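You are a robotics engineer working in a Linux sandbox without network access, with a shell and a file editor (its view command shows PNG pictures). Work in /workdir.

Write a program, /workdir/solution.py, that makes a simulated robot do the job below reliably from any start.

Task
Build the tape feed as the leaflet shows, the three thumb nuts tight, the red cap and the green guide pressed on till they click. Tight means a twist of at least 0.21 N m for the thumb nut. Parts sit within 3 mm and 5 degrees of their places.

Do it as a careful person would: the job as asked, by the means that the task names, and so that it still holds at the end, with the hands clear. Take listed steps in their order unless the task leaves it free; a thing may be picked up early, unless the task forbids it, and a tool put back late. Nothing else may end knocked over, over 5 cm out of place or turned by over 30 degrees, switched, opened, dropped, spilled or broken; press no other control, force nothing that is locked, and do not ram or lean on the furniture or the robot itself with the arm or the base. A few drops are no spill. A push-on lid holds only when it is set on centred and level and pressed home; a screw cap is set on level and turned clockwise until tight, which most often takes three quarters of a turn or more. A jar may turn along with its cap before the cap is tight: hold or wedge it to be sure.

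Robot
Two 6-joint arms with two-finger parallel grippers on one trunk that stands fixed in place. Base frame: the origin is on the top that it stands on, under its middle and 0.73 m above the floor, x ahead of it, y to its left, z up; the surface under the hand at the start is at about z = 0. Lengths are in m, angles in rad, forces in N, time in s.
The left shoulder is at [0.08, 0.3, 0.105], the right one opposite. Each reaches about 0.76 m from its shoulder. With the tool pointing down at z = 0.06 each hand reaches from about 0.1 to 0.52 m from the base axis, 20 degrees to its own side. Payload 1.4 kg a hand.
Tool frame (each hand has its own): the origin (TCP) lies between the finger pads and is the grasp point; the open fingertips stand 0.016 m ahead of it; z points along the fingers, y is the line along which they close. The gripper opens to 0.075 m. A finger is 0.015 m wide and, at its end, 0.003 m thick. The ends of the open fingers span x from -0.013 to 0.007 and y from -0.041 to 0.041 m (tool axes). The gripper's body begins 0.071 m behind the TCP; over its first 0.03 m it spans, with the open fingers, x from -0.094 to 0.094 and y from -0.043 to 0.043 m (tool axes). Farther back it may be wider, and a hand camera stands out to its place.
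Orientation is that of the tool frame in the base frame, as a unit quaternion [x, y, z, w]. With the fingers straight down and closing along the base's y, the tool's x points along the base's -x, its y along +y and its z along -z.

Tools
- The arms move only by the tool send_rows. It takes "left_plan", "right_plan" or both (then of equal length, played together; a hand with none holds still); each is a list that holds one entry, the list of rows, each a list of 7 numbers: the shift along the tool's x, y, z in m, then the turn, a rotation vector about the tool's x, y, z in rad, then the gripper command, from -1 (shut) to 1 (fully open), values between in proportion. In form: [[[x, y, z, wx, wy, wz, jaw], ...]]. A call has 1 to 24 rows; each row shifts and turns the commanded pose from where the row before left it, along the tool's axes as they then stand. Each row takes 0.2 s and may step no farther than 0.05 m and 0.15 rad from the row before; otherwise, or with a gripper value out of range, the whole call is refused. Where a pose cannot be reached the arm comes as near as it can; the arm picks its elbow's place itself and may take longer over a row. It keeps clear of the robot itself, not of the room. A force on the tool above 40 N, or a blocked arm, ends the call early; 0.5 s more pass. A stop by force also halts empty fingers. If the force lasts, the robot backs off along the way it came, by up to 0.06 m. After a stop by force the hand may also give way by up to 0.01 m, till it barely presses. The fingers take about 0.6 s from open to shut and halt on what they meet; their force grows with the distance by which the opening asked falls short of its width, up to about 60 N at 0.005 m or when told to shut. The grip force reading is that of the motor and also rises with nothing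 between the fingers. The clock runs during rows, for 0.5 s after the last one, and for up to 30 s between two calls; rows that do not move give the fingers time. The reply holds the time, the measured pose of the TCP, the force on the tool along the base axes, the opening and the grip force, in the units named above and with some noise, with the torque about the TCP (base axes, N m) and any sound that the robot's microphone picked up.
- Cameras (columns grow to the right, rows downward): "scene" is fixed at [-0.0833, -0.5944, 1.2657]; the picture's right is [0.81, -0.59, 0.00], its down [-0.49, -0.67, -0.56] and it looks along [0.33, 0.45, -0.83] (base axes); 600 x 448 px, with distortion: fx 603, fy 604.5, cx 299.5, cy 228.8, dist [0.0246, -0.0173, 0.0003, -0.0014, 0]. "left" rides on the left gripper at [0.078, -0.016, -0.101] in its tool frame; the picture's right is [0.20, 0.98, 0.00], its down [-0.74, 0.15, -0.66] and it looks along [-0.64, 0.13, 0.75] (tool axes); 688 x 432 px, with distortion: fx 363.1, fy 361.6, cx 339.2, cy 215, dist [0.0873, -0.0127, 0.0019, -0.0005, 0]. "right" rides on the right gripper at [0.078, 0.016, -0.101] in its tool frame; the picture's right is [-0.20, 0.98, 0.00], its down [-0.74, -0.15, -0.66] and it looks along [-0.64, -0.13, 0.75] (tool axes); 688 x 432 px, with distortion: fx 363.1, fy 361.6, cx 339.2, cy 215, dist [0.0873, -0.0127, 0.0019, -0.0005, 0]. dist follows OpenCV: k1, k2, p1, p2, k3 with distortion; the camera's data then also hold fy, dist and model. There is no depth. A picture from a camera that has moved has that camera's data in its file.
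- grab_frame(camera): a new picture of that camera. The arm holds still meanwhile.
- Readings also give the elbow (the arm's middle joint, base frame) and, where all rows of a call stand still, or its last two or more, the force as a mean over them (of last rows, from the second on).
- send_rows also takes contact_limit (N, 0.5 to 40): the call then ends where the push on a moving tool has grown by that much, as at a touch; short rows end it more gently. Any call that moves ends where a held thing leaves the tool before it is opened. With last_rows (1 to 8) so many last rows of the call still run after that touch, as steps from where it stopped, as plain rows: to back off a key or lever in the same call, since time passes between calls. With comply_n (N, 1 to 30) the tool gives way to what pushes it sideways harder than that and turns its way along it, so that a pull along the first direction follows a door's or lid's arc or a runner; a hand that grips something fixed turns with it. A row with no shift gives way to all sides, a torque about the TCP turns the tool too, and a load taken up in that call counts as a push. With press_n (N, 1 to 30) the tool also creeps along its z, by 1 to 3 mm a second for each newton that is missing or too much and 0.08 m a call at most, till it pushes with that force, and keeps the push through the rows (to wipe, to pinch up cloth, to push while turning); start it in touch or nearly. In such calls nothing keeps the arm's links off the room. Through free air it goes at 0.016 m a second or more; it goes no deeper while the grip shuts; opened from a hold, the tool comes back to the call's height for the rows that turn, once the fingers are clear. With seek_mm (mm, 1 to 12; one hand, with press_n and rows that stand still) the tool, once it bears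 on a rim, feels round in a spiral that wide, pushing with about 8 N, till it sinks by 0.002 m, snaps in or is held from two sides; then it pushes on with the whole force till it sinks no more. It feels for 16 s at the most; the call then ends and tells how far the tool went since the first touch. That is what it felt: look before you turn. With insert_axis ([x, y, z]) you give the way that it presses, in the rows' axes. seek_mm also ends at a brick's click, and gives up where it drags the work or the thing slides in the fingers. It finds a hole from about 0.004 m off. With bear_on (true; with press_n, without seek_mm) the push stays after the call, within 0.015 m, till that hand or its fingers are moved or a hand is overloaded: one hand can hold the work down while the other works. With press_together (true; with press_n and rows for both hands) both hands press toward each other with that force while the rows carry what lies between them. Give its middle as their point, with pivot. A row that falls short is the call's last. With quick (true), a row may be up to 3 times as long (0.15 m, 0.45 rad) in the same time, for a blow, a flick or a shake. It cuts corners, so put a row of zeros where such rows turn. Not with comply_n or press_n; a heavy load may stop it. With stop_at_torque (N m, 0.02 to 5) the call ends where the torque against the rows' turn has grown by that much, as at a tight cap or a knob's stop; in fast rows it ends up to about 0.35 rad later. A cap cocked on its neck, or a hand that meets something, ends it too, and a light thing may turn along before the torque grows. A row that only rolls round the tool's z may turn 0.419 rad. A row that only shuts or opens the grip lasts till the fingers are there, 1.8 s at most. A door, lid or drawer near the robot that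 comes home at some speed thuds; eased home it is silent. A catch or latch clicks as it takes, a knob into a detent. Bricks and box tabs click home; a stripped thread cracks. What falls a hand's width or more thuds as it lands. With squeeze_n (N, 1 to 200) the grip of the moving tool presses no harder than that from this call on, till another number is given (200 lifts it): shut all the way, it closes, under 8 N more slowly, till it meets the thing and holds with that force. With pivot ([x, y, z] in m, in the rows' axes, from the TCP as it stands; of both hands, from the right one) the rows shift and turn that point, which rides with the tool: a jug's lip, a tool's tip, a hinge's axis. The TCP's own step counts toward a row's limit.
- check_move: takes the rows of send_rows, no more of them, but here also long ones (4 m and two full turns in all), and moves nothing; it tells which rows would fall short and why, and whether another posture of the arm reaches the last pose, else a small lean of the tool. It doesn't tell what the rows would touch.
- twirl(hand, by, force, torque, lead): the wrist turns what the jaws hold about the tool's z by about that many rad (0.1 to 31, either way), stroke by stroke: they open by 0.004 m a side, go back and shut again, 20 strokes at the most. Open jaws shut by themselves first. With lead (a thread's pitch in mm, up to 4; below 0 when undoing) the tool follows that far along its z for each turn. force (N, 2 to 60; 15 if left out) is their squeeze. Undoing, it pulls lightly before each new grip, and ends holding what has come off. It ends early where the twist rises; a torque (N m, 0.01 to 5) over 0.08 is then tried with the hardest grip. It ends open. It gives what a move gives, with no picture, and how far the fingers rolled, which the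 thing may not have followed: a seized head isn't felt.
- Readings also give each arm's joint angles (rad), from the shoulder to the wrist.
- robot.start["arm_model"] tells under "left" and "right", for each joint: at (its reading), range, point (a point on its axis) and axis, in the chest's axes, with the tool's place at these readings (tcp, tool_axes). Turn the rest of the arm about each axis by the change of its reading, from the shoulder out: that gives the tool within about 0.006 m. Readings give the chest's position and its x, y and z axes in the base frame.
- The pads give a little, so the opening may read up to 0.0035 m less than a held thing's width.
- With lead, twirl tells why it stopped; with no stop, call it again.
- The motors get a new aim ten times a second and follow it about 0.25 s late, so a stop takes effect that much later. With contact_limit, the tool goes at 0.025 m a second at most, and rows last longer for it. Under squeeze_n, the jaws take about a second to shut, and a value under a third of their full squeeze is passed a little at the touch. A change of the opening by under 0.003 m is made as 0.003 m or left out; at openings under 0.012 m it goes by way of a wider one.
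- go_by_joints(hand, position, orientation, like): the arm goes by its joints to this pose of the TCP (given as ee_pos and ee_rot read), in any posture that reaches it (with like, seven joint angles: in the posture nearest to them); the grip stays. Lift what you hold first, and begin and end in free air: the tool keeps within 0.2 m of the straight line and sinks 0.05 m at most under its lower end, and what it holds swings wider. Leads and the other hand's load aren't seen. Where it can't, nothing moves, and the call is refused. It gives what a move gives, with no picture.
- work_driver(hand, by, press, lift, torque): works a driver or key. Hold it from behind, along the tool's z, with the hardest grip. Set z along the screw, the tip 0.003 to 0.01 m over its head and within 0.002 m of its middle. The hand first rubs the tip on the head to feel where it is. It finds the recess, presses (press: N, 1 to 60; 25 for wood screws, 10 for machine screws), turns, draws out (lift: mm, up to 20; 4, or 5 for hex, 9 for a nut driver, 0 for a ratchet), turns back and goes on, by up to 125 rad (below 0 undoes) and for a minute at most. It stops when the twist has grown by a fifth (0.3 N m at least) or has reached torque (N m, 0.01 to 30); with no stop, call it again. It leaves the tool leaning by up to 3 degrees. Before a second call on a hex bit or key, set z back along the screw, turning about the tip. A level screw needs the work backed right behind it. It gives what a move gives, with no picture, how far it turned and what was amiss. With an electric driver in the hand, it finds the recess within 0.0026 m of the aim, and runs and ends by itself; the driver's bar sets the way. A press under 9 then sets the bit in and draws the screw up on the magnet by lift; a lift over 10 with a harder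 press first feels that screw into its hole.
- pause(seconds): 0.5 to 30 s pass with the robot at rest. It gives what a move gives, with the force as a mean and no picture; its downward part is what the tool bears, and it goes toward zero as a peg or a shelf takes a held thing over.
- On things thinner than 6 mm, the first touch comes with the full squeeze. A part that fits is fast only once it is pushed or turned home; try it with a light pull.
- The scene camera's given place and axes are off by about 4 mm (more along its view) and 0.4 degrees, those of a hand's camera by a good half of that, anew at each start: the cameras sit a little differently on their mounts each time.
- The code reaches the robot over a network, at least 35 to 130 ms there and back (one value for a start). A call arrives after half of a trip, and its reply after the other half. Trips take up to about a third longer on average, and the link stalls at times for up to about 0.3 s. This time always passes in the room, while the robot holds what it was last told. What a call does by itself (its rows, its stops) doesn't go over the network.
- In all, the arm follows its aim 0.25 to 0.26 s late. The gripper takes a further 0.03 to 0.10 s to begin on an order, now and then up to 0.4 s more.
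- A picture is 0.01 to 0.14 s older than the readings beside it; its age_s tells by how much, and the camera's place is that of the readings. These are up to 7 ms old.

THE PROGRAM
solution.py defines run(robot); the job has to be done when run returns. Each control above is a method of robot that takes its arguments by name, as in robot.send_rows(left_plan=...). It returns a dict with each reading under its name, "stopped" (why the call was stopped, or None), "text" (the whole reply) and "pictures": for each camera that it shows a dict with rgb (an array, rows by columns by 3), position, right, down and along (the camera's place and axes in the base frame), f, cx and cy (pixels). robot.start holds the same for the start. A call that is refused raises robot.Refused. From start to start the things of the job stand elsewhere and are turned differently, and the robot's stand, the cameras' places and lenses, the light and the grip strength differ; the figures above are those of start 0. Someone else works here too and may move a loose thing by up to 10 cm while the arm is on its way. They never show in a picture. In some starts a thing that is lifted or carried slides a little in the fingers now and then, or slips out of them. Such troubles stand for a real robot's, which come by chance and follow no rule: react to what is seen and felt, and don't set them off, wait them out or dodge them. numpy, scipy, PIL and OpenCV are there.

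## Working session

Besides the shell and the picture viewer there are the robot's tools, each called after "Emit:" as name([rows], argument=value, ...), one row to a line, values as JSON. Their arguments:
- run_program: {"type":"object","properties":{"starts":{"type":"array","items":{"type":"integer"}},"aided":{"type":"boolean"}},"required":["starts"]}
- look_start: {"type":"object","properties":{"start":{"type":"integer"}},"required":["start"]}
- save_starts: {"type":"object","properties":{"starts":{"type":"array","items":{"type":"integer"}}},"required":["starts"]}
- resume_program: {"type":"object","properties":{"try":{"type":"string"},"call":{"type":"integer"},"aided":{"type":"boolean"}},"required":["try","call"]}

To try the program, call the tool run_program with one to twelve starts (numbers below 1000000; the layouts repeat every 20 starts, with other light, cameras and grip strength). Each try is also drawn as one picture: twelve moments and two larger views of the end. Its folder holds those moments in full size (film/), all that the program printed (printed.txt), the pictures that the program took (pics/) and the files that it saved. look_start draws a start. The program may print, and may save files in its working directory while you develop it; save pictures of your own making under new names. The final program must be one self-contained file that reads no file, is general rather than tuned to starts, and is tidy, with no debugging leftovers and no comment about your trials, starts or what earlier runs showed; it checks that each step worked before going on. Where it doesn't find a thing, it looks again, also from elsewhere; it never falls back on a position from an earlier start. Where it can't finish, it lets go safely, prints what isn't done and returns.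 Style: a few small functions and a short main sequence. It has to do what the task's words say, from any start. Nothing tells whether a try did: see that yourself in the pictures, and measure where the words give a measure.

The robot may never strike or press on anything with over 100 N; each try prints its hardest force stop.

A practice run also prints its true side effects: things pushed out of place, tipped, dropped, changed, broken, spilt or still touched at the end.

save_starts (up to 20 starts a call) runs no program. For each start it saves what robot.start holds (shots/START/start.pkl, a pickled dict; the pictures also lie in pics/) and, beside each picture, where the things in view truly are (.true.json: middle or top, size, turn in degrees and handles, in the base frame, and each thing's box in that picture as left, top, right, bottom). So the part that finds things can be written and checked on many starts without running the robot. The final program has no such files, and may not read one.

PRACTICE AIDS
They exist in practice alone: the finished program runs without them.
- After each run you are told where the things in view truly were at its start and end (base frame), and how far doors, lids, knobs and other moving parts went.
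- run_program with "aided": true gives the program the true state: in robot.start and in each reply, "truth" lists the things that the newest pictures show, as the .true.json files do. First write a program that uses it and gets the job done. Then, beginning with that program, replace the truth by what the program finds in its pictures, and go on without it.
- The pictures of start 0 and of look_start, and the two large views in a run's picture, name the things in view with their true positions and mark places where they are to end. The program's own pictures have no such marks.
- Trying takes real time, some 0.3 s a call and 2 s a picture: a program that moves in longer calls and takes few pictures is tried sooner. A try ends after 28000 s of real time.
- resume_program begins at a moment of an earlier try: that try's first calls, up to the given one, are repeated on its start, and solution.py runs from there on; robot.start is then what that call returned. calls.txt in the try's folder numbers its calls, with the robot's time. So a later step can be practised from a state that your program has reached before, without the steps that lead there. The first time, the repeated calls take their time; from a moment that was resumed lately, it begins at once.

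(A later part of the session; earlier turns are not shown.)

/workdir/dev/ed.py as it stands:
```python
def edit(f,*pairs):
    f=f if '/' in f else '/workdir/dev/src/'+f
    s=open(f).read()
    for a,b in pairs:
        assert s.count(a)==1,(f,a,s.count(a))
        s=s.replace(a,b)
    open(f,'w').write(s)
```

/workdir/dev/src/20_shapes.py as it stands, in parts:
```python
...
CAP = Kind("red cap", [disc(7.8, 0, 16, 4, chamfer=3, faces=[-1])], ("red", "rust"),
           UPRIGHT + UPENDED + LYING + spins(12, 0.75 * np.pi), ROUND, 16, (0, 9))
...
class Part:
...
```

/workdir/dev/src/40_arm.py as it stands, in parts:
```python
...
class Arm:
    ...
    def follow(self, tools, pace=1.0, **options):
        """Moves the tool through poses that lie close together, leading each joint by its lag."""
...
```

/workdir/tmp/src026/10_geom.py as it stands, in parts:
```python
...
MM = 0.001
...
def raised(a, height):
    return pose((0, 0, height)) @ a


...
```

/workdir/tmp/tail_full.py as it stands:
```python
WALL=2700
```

```bash
cd /workdir; cat dev/src/60_bench.py dev/src/70_plan.py dev/src/90_main.py
```

```text
# ---------------------------------------------------------------- what is where

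TIPS = np.vstack([solid.skin(3 * MM) for solid in FINGERS[1][:2]])
SHANKS = np.vstack([solid.skin(6 * MM) for solid in FINGERS[1][2:]])
BODY = np.vstack([solid.skin(12 * MM) for solid in PALM])
MOTOR = WRIST.skin(12 * MM)


def headroom(arm, terrain, tool, opening, wide=0, q=None):
    """How far a hand may sink before it comes too close to the terrain or to the foot of its arm."""
    def both(points):
        points = points + (0, opening / 2, 0)
        return np.vstack([points, points * (1, -1, 1)])

    q = arm.joints(tool) if q is None else q
    body = carry(arm.chain.forward(q), BODY) - arm.chain.foot
    over_foot = body[norm(body[:, :2], axis=1) < 0.07, 2] - 0.075
    motor = pose((-0.044, 0, 0), (0, 0, q[5])) @ pose((0.044, 0, 0))
    groups = ((both(TIPS), 2, 1.5), (both(SHANKS), 4, 2), (BODY, 9, 5), (carry(motor, MOTOR), 9, 5))
    return min(over_foot.min(initial=1), *(terrain.headroom(carry(tool, points), margin + wide) - gap * MM
                                           for points, margin, gap in groups))


def bodies_of(parts):
    return [body for part in parts for body in part.bodies]


def gap(one, two):
    return norm(one.place - two.place) - one.kind.radius - two.kind.radius


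def same_place(one, two):
    """Whether two sightings cannot be of different parts."""
    return any(solid.distance(carry(inv(where), a.place[None]))[0] < 0.45 * min(a.kind.height, a.kind.width * MM)
               for a, b in ((one, two), (two, one)) for solid, where in b.bodies)


class Bench:
    """The arms, the parts that lie about, and those that are built in."""

    def __init__(self, robot):
        self.arms = [Arm(robot, "left"), Arm(robot, "right")]
        self.loose, self.built, self.last_seen, self.vain_searches = [], [], np.zeros(3), []
        self.origin = None      # where the held part lay
        for arm in self.arms:
            arm.jaw = 0
            arm.reset()
            arm.play([arm.overview(30), arm.overview(70)])
        views = [arm.snap() for arm in self.arms for _ in arm.sweep()]
        self.fixed = placed([LEAFLET]) + placed(FEET, inv(calibrate(views)))
        self.ground = Terrain(placed(FIXTURE + STAND) + self.fixed)
        self.working = self.arms[-1]
        for view in views:
            self.review(view.arm.aim(view))

    def terrain(self, without=None):
        return Terrain(bodies_of(part for part in self.loose + self.built if part is not without), self.ground)

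    def around(self, part):
        """What is in the way of a hand that grasps the part; the fingers pass a small one on both sides."""
        return self.terrain(part if part.kind.radius < 0.04 else None)

    def lacks(self, kind):
        return sum(part.kind is kind for part in self.loose + self.built) < kind.count

    def look(self, arm, held=()):
        """Takes a picture, from which the arm learns where it is and the bench where the parts are."""
        view = arm.snap()
        arm.align(view, placed(FIXTURE) + bodies_of(self.built), self.fixed + bodies_of([*self.loose, *held]))
        return view

    def review(self, view):
        """Brings the list of loose parts up to date with a view."""
        kept = [part for part in self.loose if part.mounted]
        known = self.fixed + placed(FIXTURE[2:]) + bodies_of(self.built + kept)
        sight = Sight(view, known)
        for part in sorted((part for part in self.loose if not part.mounted), key=lambda part: -part.kind.radius):
            others = known + bodies_of(other for other in self.loose if other is not part)
            if view.sees(carry(part.pose, part.kind.skin[::5]), others).mean() > 0.4:
                fresh, overlap, support = refine(sight, part, others)
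                if overlap < 0.35:
                    continue
                part.score *= 0.9
                if overlap * support < 0.7:
                    kept += [part, fresh]
                    continue
                part.pose, part.kind, part.score = fresh.pose, fresh.kind, max(part.score, fresh.score)
            kept.append(part)
            if part.score > 0.7:
                sight.strike(part)
        wanted = [kind for kind in KINDS if sum(part.kind is kind for part in self.built) < kind.count]
        self.loose = []
        for part in sorted(kept + detect(sight, wanted, known), key=lambda part: -part.score - part.mounted):
            twin = next((other for other in self.loose if same_place(part, other)), None)
            if twin and {twin.kind, part.kind} == {ROLLER, RUBBER}:
                twin.kind = roller_kind(view, replace(twin, kind=RUBBER), known)
            elif not twin and (part.kind in wanted or part.kind is RUBBER):
                self.loose.append(part)


# ---------------------------------------------------------------- planning

ROOMY, TIGHT, LET_GO = 16 * MM, 10 * MM, 7 * MM         # by how much the jaws are wider than the part


@dataclass(eq=False)
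class Seat:
    """Where a part is to be put. From that far above, its pin or socket guides it."""
    kind: Kind
    pose: np.ndarray
    depth: float = 0

    def offset(self, part):
        """How far a part is beside the seat and above it, and by what angle it leans."""
        off = part.place - self.pose[:3, 3]
        return norm(off[:2]), off[2], min(lean(part.pose @ like) for like in part.kind.alike[[0, -1]])

    def covers(self, part):
        return part.kind is self.kind and self.offset(part)[0] < 0.015

    def bears(self, part):
        aside, above, leans = self.offset(part)
        return aside < 2.5 * MM and above < self.depth and leans < 12 * DEG

    def holds(self, part):
        aside, above, leans = self.offset(part)
        return aside < 2 * MM and abs(above) < 2.5 * MM and leans < 4 * DEG


@dataclass
class Stance:
    cost: float
    grasp: np.ndarray       # the tool's pose in the part's frame
    lift: float             # by how much the hand has to stay higher than that
    opening: float


@dataclass
class Move:
    cost: float
    arm: Arm
    part: Part
    pick: Stance
    seat: Seat
    put: Stance


def cheapest(moves):
    return min(filter(None, moves), key=lambda move: move.cost, default=None)


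def stance(arm, terrain, thing, grasp, rise, lift_cost, most_lift, openings):
    """The easiest of the like ways to hold a part or a seat's part by that grasp, or None."""
    grasps = thing.kind.alike @ grasp
    tools = thing.pose @ grasps
    q = arm.rough_joints(tools)
    slack = np.minimum(arm.slack(q), arm.slack(arm.rough_joints(raised(tools, rise))) + 0.05)
    leans = np.arccos(np.clip(-tools[:, 2, 2], -1, 1))
    costs = np.clip(1 - slack / 0.3, 0, 1) ** 2 + leans ** 2 + 3 * np.abs(tools[:, 2, 1]) + 0.1 * np.abs(q - arm.q).max(1)
    costs += sum(np.exp(-norm(q - mishap, axis=1) / 0.6) for mishap in arm.mishaps)
    costs[(slack < 0.06) | (leans > 64 * DEG)] = np.inf
    best = None
    for i in np.argsort(costs):
        if costs[i] >= (best.cost if best else np.inf):
            break
        aim = arm.joints(tools[i])
        for more, wide, extra in openings:
            opening = thing.kind.width * MM + more
            lift = max(0, -headroom(arm, terrain, tools[i], opening, wide, aim))
            cost = costs[i] + extra + lift * lift_cost
            if lift <= most_lift and cost < (best.cost if best else np.inf):
                best = Stance(cost, grasps[i], lift, opening)
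            if not lift:
                break
    return best


def pick_stance(arm, terrain, part, grasp, leeway=0):
    most = (7 if part.kind is GUIDE else 3.5) * MM + leeway
    return stance(arm, terrain, part, grasp, 0.03, 150, most, [(ROOMY, 2, 0), (ROOMY, 0, 0.4), (TIGHT, 0, 1)])


def put_stance(arm, terrain, seat, grasp):
    most = max(seat.depth - 12 * MM, 0 if seat.kind is NUT else 3 * MM)
    return stance(arm, terrain, seat, grasp, seat.depth + 0.012, 40, most, [(LET_GO, 1, 0), (LET_GO, 0, 0.3)])


def spare_seats(terrain, part, near, *other_turns):
    """Free, level places to set the part down, in each attitude; the best come first."""
    spots = np.mgrid[-170:171:20, -440:441:20, 0:1].reshape(3, -1).T * MM
    rings = spots[:, None] + np.vstack([circle(r, 0, sides=24) for r in np.arange(0, part.kind.radius + 0.06, 0.008)])
    heights, radii = terrain.height(rings, 4), norm(rings[0] - spots[0], axis=1)
    uneven = (np.abs(heights - heights[:, :1]) > MM) & (radii < part.kind.radius + 8 * MM)
    free = np.where(heights > heights[:, :1] + 0.012, radii, 1).min(1) - part.kind.radius
    merit = np.minimum(free, 0.05) - 0.3 * norm(spots[:, :2] - near[:2], axis=1)
    chosen = []
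    for i in np.argsort(-merit):
        if len(chosen) < 10 and heights[i, 0] < 0.012 and not uneven[i].any() and all(norm(spots[i] - s) > 0.05 for s in chosen):
            chosen.append(spots[i])
    turns = [turn for turn in part.kind.rests if turn[2, 2] > -0.1]
    groups = [turn for turn in turns if turn[2, 2] > 0.9], [turn for turn in turns if turn[2, 2] <= 0.9], other_turns
    return [Seat(part.kind, rest(Part(part.kind, pose(spot) @ turn)).pose) for group in groups for spot in chosen for turn in group]


def plan(bench, part, seat, due=True):
    """The move that takes the part to its seat, if it is due, or else to a spare one from where it can go on."""
    around, empty, grasps = bench.around(part), bench.terrain(part), part.kind.grasps
    keys = [(arm, side, n) for arm in bench.arms for side, n in grasps]
    picks = {key: pick_stance(key[0], around, part, grasps[key[1:]]) for key in keys}
    puts = {key: put_stance(key[0], empty, seat, grasps[key[1:]]) for key in keys
            if abs(key[2]) < (1 if part.kind is NUT else 9)}
    if not any(picks.values()) or due and not any(puts.values()):
        return None

    def easiest(goal, options):
        return cheapest(Move(pick.cost + put.cost + 0.017 * n * n, arm, part, pick, goal, put)
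                        for (arm, _, n), pick, put in options if pick and put)

    def set_down(spare, arm, side, n):
        """A part that is let go with a small lean rights itself."""
        for off in (0, -1, 1, -2, 2):
            if put := (side, n + off) in grasps and put_stance(arm, empty, spare, grasps[side, n + off]):
                return replace(put, cost=put.cost + 0.5 * abs(off), lift=max(put.lift, 0.13 * part.kind.radius * abs(off)))

    if part.mounted and seat.bears(part):
        return easiest(seat, ((key, pick, pick) for key, pick in picks.items() if abs(key[2]) < 3))
    best = easiest(seat, ((key, picks[key], put) for key, put in puts.items() if due))
    between = np.mean([carry(arm.base, arm.chain.foot + (0.2, 0, 0)) for arm in bench.arms], axis=0)
    for spare in spare_seats(bench.terrain(), part, between) if not best or best.cost > 4 else ():
        onward = easiest(seat, ((key, pick_stance(key[0], empty, spare, grasps[key[1:]]), put)
                                for key, put in puts.items() if put))
        ahead = 2.5 + (onward.cost if onward else 20 + 3 * lean(spare.pose))
        if not best or ahead < best.cost:
            first = easiest(spare, ((key, pick, set_down(spare, *key)) for key, pick in picks.items() if pick))
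            if first and (not best or first.cost + ahead < best.cost):
                best = replace(first, cost=first.cost + ahead)
    return best


# ---------------------------------------------------------------- the job


def on(pin, kind, foot, hollow=0):
    """The seat on a pin of a part whose hole begins that far above its foot."""
    x, y, top = PINS[pin]
    return Seat(kind, pose(np.array([x, y, foot]) * MM) @ inv(kind.foot), (top - foot - hollow) * MM)


ROLLER_PINS, PILLARS = ("far pin", "middle pin", "near pin"), ("far pillar", "near pillar")
LEAFLET_STEPS = [
    [*(on(pin, SPACER, DECK) for pin in ROLLER_PINS), on("spindle", RING, DECK)],
    [on("spindle", PLATTER, DECK + 10)],
    [on("spindle", REEL, DECK + 13)],
    [on("spindle", COVER, DECK + 20, hollow=12.5)],
    [on("middle pin", RUBBER, DECK + 10)],
    [on("far pin", ROLLER, DECK + 10), on("near pin", ROLLER, DECK + 10)],
    [on(pin, SLEEVE, DECK) for pin in PILLARS],
    [Seat(BRIDGE, pose((0, -0.048, (DECK + 42) * MM)), (PINS["far pillar"][2] - DECK - 38) * MM)],
    [on("spindle", NUT, DECK + 49), *(on(pin, NUT, DECK + 46) for pin in PILLARS)],
    [Seat(GUIDE, pose((0, -0.152, (DECK + 19.5) * MM)), 10 * MM), on("middle pin", CAP, DECK + 46)],
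]


def parts_for(bench, seat):
    parts = [part for part in bench.loose if part.kind is seat.kind]
    return [part for part in parts if part.mounted and seat.covers(part)] or [part for part in parts if not part.mounted]


def next_move(bench, seats, tilt):
    """The easiest move towards the first seat; failing that, after a search, one that clears a neighbour away."""
    seat = seats[0]
    for _ in search(bench, seats, tilt):
        if move := cheapest(plan(bench, part, seat) for part in parts_for(bench, seat)):
            return move
    if not parts_for(bench, seat):
        raise Setback(f"the {seat.kind.name} is not to be seen")
    pairs = itertools.product([*parts_for(bench, seat), Part(seat.kind, seat.pose)], bench.loose)
    for part, other in sorted(pairs, key=lambda pair: gap(*pair)):
        later = next(later for seats in LEAFLET_STEPS for later in seats if later.kind is other.kind)
        if other is not part and not other.mounted and gap(part, other) < 0.08 and (move := plan(bench, other, later, False)):
            return move
    raise Setback(f"there is no way to the {seat.kind.name}")


def empty_seats(bench, seats):
    return [seat for seat in seats if not any(map(seat.covers, bench.built))]


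def fill(bench, seats):
    """Fills the seats of one step of the leaflet; tells whether that worked."""
    for tilt in [20, 0, 35] * (3 + 2 * len(seats)):
        if not (seats := empty_seats(bench, seats)):
            break
        try:
            free_hand(bench)
            move = next_move(bench, seats, tilt)
            take_hold(bench, move)
            if move.seat is seats[0]:
                install(bench, move)
            else:
                move.arm.rise(0.03)
                set_aside(bench, move.arm, move.seat, move.put)
        except Setback as setback:
            print(f"Trying anew: {setback}.")
            bench.working.mishaps.append(bench.working.q)
            seats.append(seats.pop(0))
    return not empty_seats(bench, seats)


def run(robot):
    bench = Bench(robot)
    for arm in bench.arms[::-1]:
        with suppress(Setback):
            peer(bench, np.array(PINS["middle pin"]) * (MM, MM, 0), 20, [arm])
    done = all(fill(bench, seats) for seats in LEAFLET_STEPS)
    for tidy_up in (free_hand, free_hand, lambda bench: park(bench, bench.working)):
        with suppress(Setback):
            tidy_up(bench)
    left = [seat.kind.name for seats in LEAFLET_STEPS for seat in empty_seats(bench, seats)]
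    print("The tape feed is built." if done else f"Not built in: {', '.join(left)}.")
```

```bash
cd /workdir; cat dev/src/80_skills.py; cat dev/trace.py
```

```text
# ---------------------------------------------------------------- handling

FREE_RUN = 240      # poses of a stroke, an eighth of a radian apart, that a nut just started surely turns freely


def travel(bench, arm, goal, jaw=None):
    """Takes a hand to a pose, on the shortest of several paths that clears everything."""
    if bench.working is not arm:
        park(bench, bench.working)
        bench.working = arm
    arm.reset()
    terrain, start, end = bench.terrain(), arm.tool, arm.joints(goal)
    jaw = arm.jaw if jaw is None else jaw

    def risk(aims):
        total = 0
        for a, b in zip([arm.q, *aims], aims):
            count = int(np.abs(b - a).max() / 0.06) + 1
            for q in np.linspace(b, a, count, endpoint=False):
                tool = arm.actual(q, 0, arm.error)
                room = min([headroom(arm, terrain, tool, max(jaw, arm.width), 6, q)]
                           + [terrain.headroom(carry(part.pose, part.kind.skin[::3]), 8) for part in arm.held(tool)])
                total += (1 + 2000 * max(0.012 - room, 0)) * np.abs(b - a).max() / count
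        return total

    paths = []
    for level in (0.1, 0.13, 0.17):
        up, over = (arm.joints(raised(tool, max(level - tool[2, 3], 0))) for tool in (start, goal))
        drawn_in = [np.r_[q[0], arm.overview(0)[1:4], q[4:]] for q in (up, over)]
        paths += [[up, up, over, over, end], [up, *drawn_in, over, over, end]]
    path = min(paths, key=risk)
    arm.lead(path[:2])
    arm.jaw = jaw
    arm.play(path[2:])
    if np.abs(arm.q - end).max() > 0.1:
        raise Setback("the hand did not get there")


def park(bench, arm):
    travel(bench, arm, arm.actual(arm.overview(70), 0, arm.error), 0)


def peer(bench, place, tilt, arms=()):
    """A picture of a place, taken from near by and from a side where nothing is in the way."""
    terrain, ways = bench.terrain(), []
    for arm, yaw, more in itertools.product(arms or bench.arms, range(0, 360, 20), (0, 15, 30)):
        tool = pointing(place, yaw * DEG, (tilt + more) * DEG) @ pose((0, 0, -0.09))
        lift = max(0, 0.01 - headroom(arm, terrain, tool, 0, 6))
        q = arm.rough_joints(raised(tool, lift))
        if lift < 0.05 and arm.slack(q) > 0.06:
            ray = np.linspace(place, (raised(tool, lift) @ arm.mount)[:3, 3], 40)[4:]
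            cost = 200 * max(0, 0.012 - terrain.headroom(ray, 4)) + 10 * lift + more / 15 + 0.3 * np.abs(q - arm.q).max()
            ways.append((cost + (arm is not bench.working), arm, raised(tool, lift)))
    _, arm, tool = min(ways, key=lambda way: way[0], default=(0, bench.working, None))
    if ways:
        travel(bench, arm, tool, 0)
    return bench.look(arm)


def close_in(bench, arm, part, pick):
    """Brings the open hand over a part; returns the part and the stance as they are from close by."""
    for _ in range(3):
        planned = part.pose @ pick.grasp
        back = raised(planned @ pose((0, 0, -0.03)), 0.02)
        lift = 5 * MM - headroom(arm, bench.terrain(), back, pick.opening, 4)
        travel(bench, arm, raised(back, max(lift, 0)), pick.opening)
        view = bench.look(arm)
        if part.mounted:
            break
        bench.review(view)
        seen = [other for other in bench.loose if other.kind is part.kind and norm(other.place - part.place) < 0.015]
        if not seen or not (pick := pick_stance(arm, bench.around(part := seen[0]), part, pick.grasp, 2 * MM)):
            raise Setback(f"the {part.kind.name} does not lie as expected")
        off = twist(planned, part.pose @ pick.grasp)
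        if norm(off[:3]) < 4 * MM and norm(off[3:]) < 10 * DEG:
            break
    return part, pick


def take_hold(bench, move):
    arm, bench.last_seen = move.arm, move.part.place
    part, pick = close_in(bench, arm, replace(move.part), move.pick)
    goal = raised(part.pose @ pick.grasp, pick.lift)
    over = pose(0.035 * unit((0, 0, 1) - goal[:3, 1] * goal[2, 1])) @ goal
    arm.jaw = pick.opening
    arm.settle(over, 1.5 * MM, 2)
    arm.reach(over, goal)
    bench.loose = [other for other in bench.loose if not same_place(other, part)]
    bench.origin = Seat(part.kind, part.pose)
    arm.heard = ""
    arm.set_jaw(0)
    arm.send(squeeze_n=part.kind.squeeze)
    pad = part.pose @ pick.grasp @ PAD
    slip = twist(pad, arm.tool @ PAD) * (1, 0, 1, 0, 1, 0)
    arm.kind, arm.hold = part.kind, PAD @ inv(pad @ step(slip)) @ part.pose
    check_hold(arm)


def spans(arm, kind):
    return abs(arm.width - kind.width * MM + MM) < 3.5 * MM


def check_hold(arm):
    if not spans(arm, kind := arm.kind):
        let_go(arm, kind, 0.045)
        raise Setback(f"the {kind.name} is not in the fingers")


def let_go(arm, kind, rise):
    arm.release(max(arm.width, kind.width * MM) + LET_GO)
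    arm.send()
    arm.rise(rise)


def spot_in_hand(bench, arm):
    """Takes a picture; returns the pose in which it shows the held part between the fingers, and how sure that is."""
    check_hold(arm)
    view = bench.look(arm, arm.held(arm.tool))
    frame, around = view.tool @ PAD, bodies_of(bench.built)

    def fitted(x, z, pitch):
        part = Part(arm.kind, frame @ pose((x * MM, 0, z * MM), (0, pitch * DEG, 0)) @ inv(PAD) @ arm.hold)
        match = fit(part.bodies, frame, spread_of((2, 0.4, 2), (1.5, 3, 1.5)), view, around, 8)
        hold = inv(view.tool) @ frame @ step(match.shift) @ inv(frame) @ part.pose
        change = twist(arm.hold, hold)
        return hold, match.support - 10 * norm(change[:3]) - 0.2 * norm(change[3:])

    best = fitted(0, 0, 0)
    if best[1] < 0.6:
        others = [fitted(*start) for start in itertools.product((-5, 0, 5), (0, 5), (-30, -15, 0, 15, 30))]
        best = max([best, *others], key=lambda pair: pair[1])
    return best


def line_up(bench, arm, seat, put, above, within):
    """Brings the held part just over its seat; returns the stance for the way in which it is really held."""
    for _ in range(3):
        like = max(seat.kind.alike, key=lambda like: np.trace(like.T @ put.grasp @ arm.hold))
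        travel(bench, arm, raised(seat.pose @ like @ inv(arm.hold), seat.depth + 0.02))
        hold, _ = spot_in_hand(bench, arm)
        change = twist(arm.hold, hold)
        if norm(change[:3]) < 6 * MM and norm(change[3:]) < 8 * DEG:
            arm.settle(raised(seat.pose @ like @ inv(hold), seat.depth + above), within, 3)
            return replace(put, grasp=like @ inv(hold))
        arm.hold = hold
        if not (put := put_stance(arm, bench.terrain(), seat, inv(hold))):
            break
    raise Setback(f"the {seat.kind.name} has slid in the fingers")


def lower(arm, goal, low):
    """Lowers the held part to a height over its seat; returns by how much it falls short."""
    high = (arm.tool - goal)[2, 3]
    if high > low:
        arm.slide(raised(goal, high), raised(goal, low), 0.1 if high - low < 0.017 else 0.3)
    return (arm.tool - goal)[2, 3] - low


def dip(arm, seat, goal, side):
    """Tips a corner of the held peg into its socket, draws it against the far walls and sets it upright."""
    tip = seat.pose[:3, 3] + (0, 0, seat.depth - seat.kind.height / 2)
    along = unit(unit(goal[:3, 2] * (1, 1, 0)) + side * goal[:3, 1])
    across = np.cross((0, 0, 1), along)
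    way = [pose(tip + (ahead * along + aside * across + (0, 0, up)) * MM, tilt * DEG * across)
           @ pose(-tip) @ raised(goal, seat.depth) for ahead, aside, up, tilt in
           [(-3.5, 0, 7, 17), (-3.5, 0, 2, 17), (-3.5, 0, -4, 17), (-2, 4, -4, 17), (0, -4, -4, 17), (3, 4, -4, 17),
            (6, -3, -4, 17), (8, 0, -4, 17), (7, 0, -5, 8), (5, 0, -6, 0), (2, 2, -7, -2), (0, -2, -7, 0), (0, 0, -7, 0)]]
    arm.settle(way[0], 1.2 * MM, 2)
    arm.follow(way, 0.3)


def enter(arm, seat, goal, attempt):
    """Sets the held part on the tip of its pin and, if it does not sink, feels round with a light push."""
    low, short = seat.depth - 7 * MM, 2.5 * MM if seat.kind not in FAST else 4 * MM
    if seat.kind is GUIDE:
        dip(arm, seat, goal, (-1) ** attempt)
    elif lower(arm, goal, low) > short:
        arm.follow([pose((2 + 0.8 * attempt) * MM * np.sin(a / 6) * np.array([np.cos(a), np.sin(a), 0])) @ raised(goal, low)
                    for a in np.linspace(0, 6 * np.pi, 22)])
    return (arm.tool - goal)[2, 3] - low < short + 0.5 * MM


def stroke(arm, seat, goal):
    """Poses of the tool round a nut, clockwise, from as far back to as far on as the arm gets."""
    tools = np.array([seat.pose @ pose(turn=(0, 0, -angle)) @ inv(seat.pose) @ goal for angle in np.arange(-32, 33) / 8])
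    barred = arm.slack(arm.rough_joints(tools)) < 0.04
    barred[32] = False
    return tools[~barred & (barred.cumsum() == barred.cumsum()[32])]


def turn(arm, tools, pace=1, **options):
    """Goes along a stroke, from the pose that the tool is nearest to."""
    tools = tools[np.abs(arm.rough_joints(tools) - arm.q).max(1).argmin():]
    return arm.follow([arm.tool, *tools[::-pace][::-1]], pace, quick=pace > 1, **options)


def start_thread(arm, seat, goal):
    """Turns the nut on the tip of its pin; tells whether it then holds against a light pull."""
    turn(arm, stroke(arm, seat, raised(goal, seat.depth - 7 * MM)))
    before = arm.tool
    arm.rise(7 * MM)
    return (arm.tool - before)[2, 3] < 3 * MM


def tighten(arm, seat, free):
    """Runs the held nut down, by free poses at once and then in steps that shrink as the twist grows.

    Tells whether it came tight. The twist is read at rest; the fewer readings, the higher they have to be.
    """
    tools = seat.pose @ NUT.alike @ NUT.grasps[1, 0]
    way = stroke(arm, seat, tools[np.abs(arm.rough_joints(tools) - arm.q).max(1).argmin()])
    twists, at = [0.25], len(way)
    for _ in range(120):
        if at == len(way):
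            arm.release(NUT.width * MM + ROOMY)
            turn(arm, way[::-1], 3)
            arm.set_jaw(0)
            at = 1
        steps = min(max(free, int(np.clip(4.8 - 12 * twists[-1], 1, 4))), len(way) - at)
        at, free = at + steps, free - steps
        turn(arm, way[:at], 3)
        twists.append(arm.twist)
        if not spans(arm, NUT):
            break
        if any(sum(twists[-n:]) > 0.27 * n + 0.11 * n ** 0.5 for n in (1, 2, 4, 8)):
            return True
    return False


def mount(bench, arm, seat, put):
    """Threads the held part on its pin, or into its socket."""
    if seat.kind is NUT:
        first = stroke(arm, seat, raised(seat.pose @ put.grasp, seat.depth))[:3][-1]
        put = replace(put, grasp=inv(seat.pose) @ raised(first, -seat.depth))
    for attempt in range(4):
        put = line_up(bench, arm, seat, put, {GUIDE: 10, BRIDGE: 8}.get(seat.kind, 4) * MM, 0.8 * MM)
        goal = seat.pose @ put.grasp
        sank = enter(arm, seat, goal, attempt)
        if seat.kind is NUT:
            if start_thread(arm, seat, goal):
                return put
        elif sank or arm.clicked:
            hold, support = spot_in_hand(bench, arm)
            if support < 0.6 or seat.bears(Part(seat.kind, arm.tool @ hold)) or arm.clicked:
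                return put
        arm.rise(0.02)
    raise Setback(f"the {seat.kind.name} does not go on")


def find_on_seat(bench, view, seat):
    """The part that the view shows on a seat, or higher up on its pin, or None."""
    around = placed(FIXTURE) + bodies_of(bench.built)
    spread = spread_of((3, 3, 0.7) if seat.kind is REEL else (0.6, 0.6, 3), (6, 6, 1) if seat.kind is CAP else (2, 2, 1))
    best = Part(seat.kind, seat.pose, 0.45)
    for height in np.arange(0, seat.depth, 4 * MM):
        start = raised(seat.pose, height)
        match = fit(Part(seat.kind, start).bodies, start, spread, view, around)
        if match.length > 40 and height + match.shift[2] > -2.5 * MM and match.support > best.score + 0.1 * (height > 0):
            best = Part(seat.kind, start @ step(match.shift), match.support, mounted=True)
    return best if best.mounted else None


def centre(bench, arm, seat):
    """Shifts the held part, which no pin guides, to the middle of its seat."""
    for _ in range(3):
        part = find_on_seat(bench, bench.look(arm, arm.held(arm.tool)), seat)
        if not part or seat.offset(part)[0] < 1.2 * MM:
            break
        arm.settle(pose(seat.pose[:3, 3] - part.place + (0, 0, MM)) @ arm.tool, 0.7 * MM, 3)


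def drive_home(bench, arm, seat, put, fresh):
    """Takes a mounted part down to its seat; tells whether it is fast there, as far as it has to be."""
    if seat.kind in FAST:
        with suppress(Setback):
            if seat.kind is NUT:
                return tighten(arm, seat, FREE_RUN * fresh)
            for rows in (12, 24):
                if not arm.clicked:
                    arm.press(28, rows)
        return arm.clicked
    goal = raised(arm.tool, (seat.pose @ put.grasp - arm.tool)[2, 3])
    if lower(arm, goal, put.lift) > 4 * MM:
        arm.settle(raised(goal, put.lift), 1.4 * MM, 2)
        if (arm.tool - goal)[2, 3] - put.lift > max(seat.depth - 12 * MM, 8 * MM):
            raise Setback(f"the {seat.kind.name} has missed its pin")
    if seat.kind is REEL:
        centre(bench, arm, seat)
    return True


def install(bench, move):
    arm, seat, put = move.arm, move.seat, move.put
    if fresh := not (move.part.mounted and seat.bears(move.part)):
        arm.rise(0.03)
        put = mount(bench, arm, seat, put)
    fast = drive_home(bench, arm, seat, put, fresh)
    let_go(arm, seat.kind, 0.02)
    part = find_on_seat(bench, bench.look(arm, [Part(seat.kind, seat.pose)]), seat)
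    arm.rise(max(0, seat.pose[2, 3] + seat.depth + 0.035 - arm.tool[2, 3]))
    for tilt in (10, 30):
        if not (fast and arm.clicked or part and seat.holds(part)):
            part = find_on_seat(bench, peer(bench, seat.pose[:3, 3], tilt), seat) or part
    if fast and (arm.clicked or (seat.holds(part) if part else seat.kind is NUT)):
        return bench.built.append(Part(seat.kind, part.pose if part and seat.kind is REEL else seat.pose))
    bench.loose += [part] if part else []
    bench.last_seen = seat.pose[:3, 3]
    raise Setback(f"the {seat.kind.name} is not home")


def set_aside(bench, arm, seat, put):
    put = line_up(bench, arm, seat, put, 12 * MM, 2.5 * MM)
    lower(arm, seat.pose @ put.grasp, put.lift)
    let_go(arm, seat.kind, 0.045)
    bench.loose.append(Part(seat.kind, seat.pose, 0.6))


def free_hand(bench):
    """Sets down whatever the working hand still holds."""
    arm = bench.working
    if not arm.kind:
        return
    bench.last_seen = arm.tool[:3, 3]
    check_hold(arm)
    terrain, part = bench.terrain(), arm.held(arm.tool)[0]
    arm.rise(max(0, 0.02 - terrain.headroom(carry(part.pose, part.kind.skin))))
    for spare in [*spare_seats(terrain, part, part.place, pose(turn=part.pose[:3, :3])), bench.origin]:
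        if put := put_stance(arm, terrain, spare, inv(arm.hold)):
            return set_aside(bench, arm, spare, put)
    arm.rise(min(0, 2 * MM - terrain.headroom(carry(arm.tool @ arm.hold, part.kind.skin))))
    let_go(arm, part.kind, 0.045)


def search(bench, seats, tilt):
    """Looks for the first seat's parts, first where one was last seen; pauses whenever all of them are known."""
    kind, last = seats[0].kind, np.r_[bench.last_seen[:2], bench.ground.height(bench.last_seen, 10)]
    pins = [seat for seat in seats if seat.kind is kind]
    places = [last, *(part.place for part in bench.loose if part.kind.solids is kind.solids)]
    if bench.vain_searches.count(kind) <= 2 * bench.lacks(kind):
        grid = [np.array([x, y, 0]) for x in (-0.13, 0.1) for y in np.arange(-0.45, 0.5, 0.15)]
        places += sorted([seat.pose[:3, 3] for seat in pins] + grid, key=lambda place: norm(place - last))
    for place in places:
        if not bench.lacks(kind):
            yield
        view = peer(bench, place, tilt)
        for seat in pins:
            if norm((place - seat.pose[:3, 3])[:2]) < 0.02 and not any(map(seat.covers, bench.loose)):
                bench.loose += filter(None, [find_on_seat(bench, view, seat)])
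        bench.review(view)
    bench.vain_searches.append(kind)
    yield

# ---- tracing (development only)
import io
class _P(pickle.Pickler):
    def persistent_id(s,o):
        if isinstance(o,Kind): return ('k',o.name)
        if isinstance(o,Rec): return ('r',)
        if isinstance(o,Terrain): return ('t',)
        if o is LEAFLET: return ('l',)
class _U(pickle.Unpickler):
    def find_class(s,m,n): return globals()[n] if n in('Bench','Arm','Chain','Part','Solid','Match','Seat') else super().find_class(m,n)
    def persistent_load(s,p): return {k.name:k for k in KINDS+[RUBBER]}[p[1]] if p[0]=='k' else REC if p[0]=='r' else LEAFLET if p[0]=='l' else None
def _plain(b): return dict(arms=[{**a.__dict__,'chain':a.chain.__dict__,'reply':None} for a in b.arms],working=b.arms.index(b.working),feet=b.fixed[-1][1],loose=[(p.kind,p.pose,p.score,p.mounted) for p in b.loose],built=[(p.kind,p.pose) for p in b.built])
def _unplain(d):
    b=Bench.__new__(Bench); b.arms=[]
    for x in d['arms']:
        a=Arm.__new__(Arm); a.mishaps=[]; a.__dict__.update(x); a.chain=Chain.__new__(Chain); a.chain.__dict__.update(x['chain']); b.arms.append(a)
    b.origin=None; b.last_seen=np.zeros(3); b.vain_searches=[]; b.working=b.arms[d['working']]; b.loose=[Part(*x) for x in d['loose']]; b.built=[Part(*x) for x in d['built']]
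    b.fixed=placed([LEAFLET])+placed(FEET,d['feet']); b.ground=Terrain(placed(FIXTURE+STAND)+b.fixed); return b
def dumps(o): f=io.BytesIO(); _P(f).dump(o); return f.getvalue()
def loads(b): return _U(io.BytesIO(b)).load()
W0=time.time(); STATES={}; VIEWS=[]; LOG=[]; N0=0
def say(*a): LOG.append(' '.join(map(str,a)))
def mm(v): return np.round(np.array(v)*1000,1)
def wrap(owner,name,before=None,after=None):
    f=globals()[name] if owner is None else getattr(owner,name)
    def g(*a,**k):
        if before: before(*a,**k)
        r=f(*a,**k)
        if after: after(r,*a,**k)
        return r
    globals().__setitem__(name,g) if owner is None else setattr(owner,name,g)
def _desc(m):
    def st(P,s):
        T=P@s.grasp; h=np.arctan2(-T[1,0],-T[0,0]); return 'at %s yaw %.0f lean %.0f lift %.1f op %.0f sl %.2f'%(mm(P[:2,3]).round(),h/DEG,np.arccos(-T[2,2])/DEG,s.lift*1000,s.opening*1000,m.arm.slack(m.arm.rough_joints(T)))
    return '%s cost %.1f %s %s | %s %s'%(m.part.kind.name,m.cost,m.arm.side,st(m.part.pose,m.pick),st(m.seat.pose,m.put),'' if m.seat.depth else 'SPARE')
WALL=2400
class TimeUp(Exception): pass
def _fetch(b,m):
    BENCH[0]=b
    STATES[REC.n]=dumps(_plain(b)); say('#%d t%.0f wall%.0f'%(REC.n,b.working.reply['t'],time.time()-W0),_desc(m),'MOUNTED' if m.part.mounted else ''); m.was=m.part.pose
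def _closed(r,b,arm,part,pick): say('  close: moved',mm(r[0].place-part.place),'score %.2f lift %.1f op %.0f'%(r[0].score,r[1].lift*1000,r[1].opening*1000),truth_off(r[0]))
wrap(None,'close_in',None,_closed)
wrap(None,'take_hold',_fetch,lambda r,b,m: say('  #%d gripped: w %.1f'%(REC.n,m.arm.width*1000),'hold-nominal',mm(twist(inv(m.pick.grasp),m.arm.hold)[:3])))
def _late(*a,**k):
    if time.time()-W0>WALL: raise TimeUp()
wrap(None,'travel',_late)
TRUE={'spacer':'brass spacer','platter':'reel platter','reel':'small tape reel','cover':'reel cover','sleeve':'pillar sleeve','bridge':'roller bridge','red cap':'oil cap','green guide':'tape guide'}
BENCH=[None]
def truth_off(part):
    """estimate minus truth (mm), true tilt"""
    T=next((r.get('truth') for n,k,r in REC.log[::-1] if n=='grab_frame'),None)
    if not T or BENCH[0] is None: return ''
    f0=np.r_[np.round((inv(BENCH[0].arms[0].base)[:2,3]-(.035,.045))/.05)*.05+(.035,.045),0]
    c=[t for t in T if t['name']==TRUE.get(part.kind.name,part.kind.name)]
    if not c: return 'true?'
    t=min(c,key=lambda t:norm(t['centre']-f0-part.place)); return 'est-true %s tilt %.0f/%d'%(mm(part.place-t['centre']+f0),lean(part.pose)/DEG,t['tilt'])
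def _look(v,b,arm,held=()):
    VIEWS.append(dumps(dict(n=REC.n,side=arm.side,tool=v.tool,camera=v.camera,read=np.array(next(r for n,k,r in REC.log[::-1] if n=='grab_frame')['pictures'][arm.side]['position']),width=v.width,posture=v.posture,gain=arm.gain,loose=[(p.kind,p.pose) for p in b.loose],built=[(p.kind,p.pose) for p in b.built],held=[(p.kind,p.pose) for p in held])))
wrap(Bench,'look',None,_look)
wrap(Arm,'align',None,lambda m,arm,v,*a: REC.n>31 and say('  #%d align'%REC.n,mm(m.shift),'sup %.2f len %.0f'%(m.support,m.length)))
def _hand(r,b,arm):
    h,sup=r; d=loads(VIEWS.pop()); p=Part(arm.kind,d['tool']@h); VIEWS.append(dumps({**d,'held':[(arm.kind,p.pose)]}))
    D=inv(PAD)@h@inv(arm.hold)@PAD; w=twist(EYE,D); say('     in hand',mm(w[:3]),np.round(w[3:]/DEG,1),'sup %.2f'%sup,truth_off(p))
wrap(None,'spot_in_hand',None,_hand)
wrap(Arm,'settle',lambda arm,*a:setattr(arm,'n0',REC.n),lambda r,arm,g,*a: say('     settle x%d'%(REC.n-arm.n0),mm((arm.tool-g)[:3,3]),'bias',mm(arm.bias)))
wrap(None,'lower',None,lambda r,arm,g,lo: say('  #%d lower to %.1f'%(REC.n,lo*1000),mm((arm.tool-raised(g,lo))[:3,3]),'F',arm.reply[arm.side+'_wrist_force'],'w %.1f'%(arm.width*1000)))
wrap(None,'enter',lambda arm,*a:setattr(arm,'n1',REC.n),lambda r,arm,s,g,*a: say('  #%d SPIRAL'%REC.n,r,mm((arm.tool-raised(g,s.depth))[:3,3])) if REC.n>arm.n1+1 else None)
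wrap(None,'start_thread',None,lambda r,*a: say('  #%d thread'%REC.n,r))
wrap(None,'tighten',lambda arm,*a:setattr(arm,'n2',len(REC.log)),lambda r,arm,*a: say('  #%d tight'%REC.n,r,[x[2][arm.side+'_torque'][2] for x in REC.log[arm.n2:] if x[2][arm.side+'_width']<.031]))
wrap(None,'peer',lambda b,p,t,*a: say('  #%d PEER'%REC.n,mm(p),t))
wrap(None,'find_on_seat',None,lambda p,b,v,s: say('  #%d seat'%REC.n,*(('NONE',) if not p else (mm(p.place-s.pose[:3,3]),'lean %.1f sup %.2f'%(lean(p.pose)/DEG,p.score),truth_off(p)))))
wrap(Arm,'press',lambda arm,*a,**k:setattr(arm,'t0',arm.tool),lambda r,arm,*a,**k: say('  #%d press'%REC.n,a,k,r,mm((arm.tool-arm.t0)[:3,3]),'F',arm.reply[arm.side+'_wrist_force']))
_print=print
def print(*a,**k):
    say(*a)
    if not str(a[0]).startswith('   #'): _print(*a,**k)
_run=run
def run(robot):
    global REC; REC=robot=Rec(robot); t0=time.process_time()
    try:
        if RESUME:
            st=pickle.load(open(RESUME[0]+'/states.pkl','rb')); REC.n=RESUME[1]; b=_unplain(loads(st[RESUME[1]]))
            r=robot._r.pause(seconds=0.5) if 'left_ee_pos' not in robot.start else robot.start
            REC.n+=r is not robot.start
            for a in b.arms: a.note(r)
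            resumed(b)
        else: _run(robot)
    except TimeUp: print('WALL LIMIT')
    finally:
        robot.save(); pickle.dump(STATES,open('states.pkl','wb')); pickle.dump(VIEWS,open('views.pkl','wb')); say('cpu %.0f wall %.0f'%(time.process_time()-t0,time.time()-W0)); open('log.txt','w').write('\n'.join(LOG)+'\n')
def resumed(b):
    global Bench
    B=Bench; Bench=lambda r:b
    try: _run(REC)
    finally: Bench=B
RESUME=None
```

```bash
cd /workdir/dev; export OMP_NUM_THREADS=1 OPENBLAS_NUM_THREADS=1; PYTHONPATH=. python3 - <<'E'
from ed import edit
edit('80_skills.py',
('def turn(arm, tools, pace=1, **options):','def turn(arm, tools, pace=1):'),
("    return arm.follow([arm.tool, *tools[::-pace][::-1]], pace, quick=pace > 1, **options)","    arm.follow([arm.tool, *tools[::-pace][::-1]], pace, quick=pace > 1)"),
("""    bench.loose += [part] if part else []
""","""    if part or seat.kind is CAP:        # a cap that sits askew is hard to make out; the fingers will tell
        bench.loose.append(part or Part(CAP, raised(seat.pose, 2 * MM), 0.5, mounted=True))
"""))
E
cd /workdir; dev/build.sh dev/dbg.py dev/trace.py tmp/tail_full.py; time python3 dev/smoke.py 026_start60 45 | tail -20
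```

```text
Trying anew: the spacer does not lie as expected.
smoke ok
  #30 PEER [-11. -48.   0.] 20
  #34 align [ 0.  -0.6 -0.1  1.  -0.2  0. ] sup 0.04 len 1313
  #34 PEER [-11. -48.   0.] 20
  #41 align [-0.7  0.4 -0.2  1.5 -0.2  0.6] sup 0.04 len 1911
#41 t43 wall17 spacer cost 0.2 left at [100. -29.] yaw -105 lean 0 lift 0.0 op 34 sl 0.34 | at [ 11. -13.] yaw -45 lean 0 lift 0.0 op 25 sl 0.42  
  #44 align [ 1.5 -0.   0.9  0.7 -1.6  0.3] sup 0.09 len 1727
Trying anew: the spacer does not lie as expected.
  #44 PEER [100.3 -28.7   9.2] 0
cpu 23 wall 21

real	0m22.674s
user	0m22.662s
sys	0m1.501s
```

```bash
cd /workdir/dev; export OMP_NUM_THREADS=1 OPENBLAS_NUM_THREADS=1; cat t12.py; time python3 t12.py 2>&1 | tail -60
```

```text
from lib import *
L=pickle.load(open('../tmp/layouts.pkl','rb')); K={k.name:k for k in KINDS+[RUBBER]}
def mk(n):
    F,F0,V,T=survey_data(n); b=Bench.__new__(Bench); b.arms=list(dict.fromkeys(v.arm for v in V)); b.built=[]; b.loose=[]
    b.fixed=placed([LEAFLET])+placed(FEET,inv(F)); b.ground=Terrain(placed(FIXTURE+STAND)+b.fixed)
    for v in V: b.review(v.arm.aim(v))
    for a in b.arms: a.q=a.overview(60)
    return b,T
if __name__=='__main__':
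  for n in map(int,sys.argv[1:]):
    t0=time.time(); b,T=mk(n); pickle.dump([(p.kind.name,p.pose,p.score) for p in b.loose],open(f'../tmp/loose{n}.pkl','wb'))
    from collections import Counter
    want=Counter(s.kind.name for st in LEAFLET_STEPS for s in st); got=Counter(p.kind.name for p in b.loose)
    print(n,'%.0fs'%(time.time()-t0),'missing',dict(want-got),'extra',[(p.kind.name,round(p.score,2),(p.place*1000).round()) for p in b.loose if p.kind.name in got-want],'low',[(p.kind.name,round(float(p.score),2)) for p in b.loose if p.score<.6],flush=True)
real	0m0.888s
user	0m0.836s
sys	0m0.052s
```

```bash
cd /workdir/dev; export OMP_NUM_THREADS=1 OPENBLAS_NUM_THREADS=1; cat smoke.py; cd ..; python3 dev/smoke.py 027_start80 120 | tail -40
```

```text
# runs /workdir/solution.py against a recorded run's replies (no physics): catches Python errors
import sys,os,runpy,glob,pickle,json,numpy as np,cv2,tempfile
from scipy.spatial.transform import Rotation
run=glob.glob('/workdir/runs/'+(sys.argv[1] if len(sys.argv)>1 else '025_start60')+'*')[0]; N=int(sys.argv[2]) if len(sys.argv)>2 else 70
start,log=pickle.load(open(run+'/rec.pkl','rb'))
def pic(cam,meta):
    for x in sorted(glob.glob(f'{run}/pics/*_{cam}.png')):
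        if np.allclose(json.load(open(x[:-3]+'json'))['position'],meta['position'],atol=1e-9): return dict(meta,rgb=cv2.imread(x)[...,::-1].copy())
class Done(BaseException): pass
class R:
    class Refused(Exception): pass
    def __init__(s): s.start=start; s.n=0; s.last=start; s.pics={}
    def __getattr__(s,name):
        def call(**kw):
            s.n+=1
            if s.n>N: raise Done()
            if s.n<=len(log) and log[s.n-1][0]==name and s.n<=30:
                r=log[s.n-1][2]
                if name=='grab_frame': r=dict(r,pictures={c:pic(c,m) for c,m in r['pictures'].items()}); s.pics.update(r['pictures'])
                else: s.last=r
                return r
            if name=='grab_frame': return dict(pictures=s.pics)
            r=dict(s.last,stopped=None)
            for h in('left','right'):
                for row in kw.get(h+'_plan',[[]])[0]:
                    Q=Rotation.from_quat(r[h+'_ee_rot']); r[h+'_ee_pos']=list(r[h+'_ee_pos']+Q.apply(row[:3])); r[h+'_ee_rot']=list((Q*Rotation.from_rotvec(row[3:6])).as_quat())
            s.last=r; return r
        return call
os.chdir(tempfile.mkdtemp())
try: runpy.run_path('/workdir/solution.py')['run'](R())
except Done: print('smoke ok')
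if os.path.exists('log.txt'): print(open('log.txt').read()[:600])
Trying anew: the spacer does not lie as expected.
Trying anew: the spacer does not lie as expected.
smoke ok
  #30 PEER [-11. -48.   0.] 20
  #34 align [-0.1  0.   0.1  0.1  0.2  0. ] sup 0.04 len 1382
  #34 PEER [-11. -48.   0.] 20
  #41 align [1.7 1.  0.4 0.2 3.9 0.7] sup 0.04 len 1922
#41 t43 wall18 spacer cost 0.2 left at [100. -29.] yaw -105 lean 0 lift 0.0 op 34 sl 0.34 | at [ 11. -13.] yaw -45 lean 0 lift 0.0 op 25 sl 0.42  
  #44 align [-0.5  0.8  0.9  1.1 -2.3  0.4] sup 0.09 len 1707
Trying anew: the spacer does not lie as expected.
  #44 PEER [100.2 -29.2   9.2] 0
  #47 align [-0.3 -0.5 -0.1  0.6 -0.3  0.2] sup 0.04 len 1489
  #47 PEER [153.4 104.1  14.2] 0
  #50 align [-2.2  0.8 -0.2 -1.4 
```

```bash
cd /workdir/dev; export OMP_NUM_THREADS=1 OPENBLAS_NUM_THREADS=1; (python3 t12.py 20 21 22 23 24 25 26 27 28 29 > ../tmp/o1.txt 2>&1 &) ; time python3 t12.py 30 31 32 33 34 35 36 37 38 39 2>&1 | tail -60; sleep 15; cat ../tmp/o1.txt
```

```text
30 8s missing {} extra [('bridge', np.float64(0.75), array([  85., -317.,   30.])), ('bridge', np.float64(0.51), array([ 81., 616.,   4.]))] low [('bridge', 0.51)]
31 9s missing {} extra [] low []
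32 8s missing {} extra [] low []
33 8s missing {} extra [] low [('green guide', 0.6)]
34 9s missing {'rubber roller': 1} extra [('guide roller', np.float64(0.95), array([ -17., -320.,   22.])), ('guide roller', np.float64(0.92), array([  -0., -240.,   22.])), ('guide roller', np.float64(0.88), array([  72., -464.,   22.]))] low []
35 8s missing {} extra [] low []
36 10s missing {} extra [] low [('reel', 0.59), ('green guide', 0.54)]
37 7s missing {} extra [] low []
38 11s missing {} extra [] low []
39 8s missing {} extra [] low []
20 7s missing {} extra [] low []
21 9s missing {} extra [] low []
22 9s missing {} extra [] low []
23 6s missing {'thumb nut': 1} extra [] low [('reel', 0.52)]
24 8s missing {} extra [] low []
25 10s missing {} extra [] low []
26 7s missing {} extra [] low [('green guide', 0.6)]
27 7s missing {} extra [] low []
28 7s missing {} extra [] low []
29 10s missing {} extra [] low []
real	1m26.333s
user	1m25.009s
sys	0m1.072s
```

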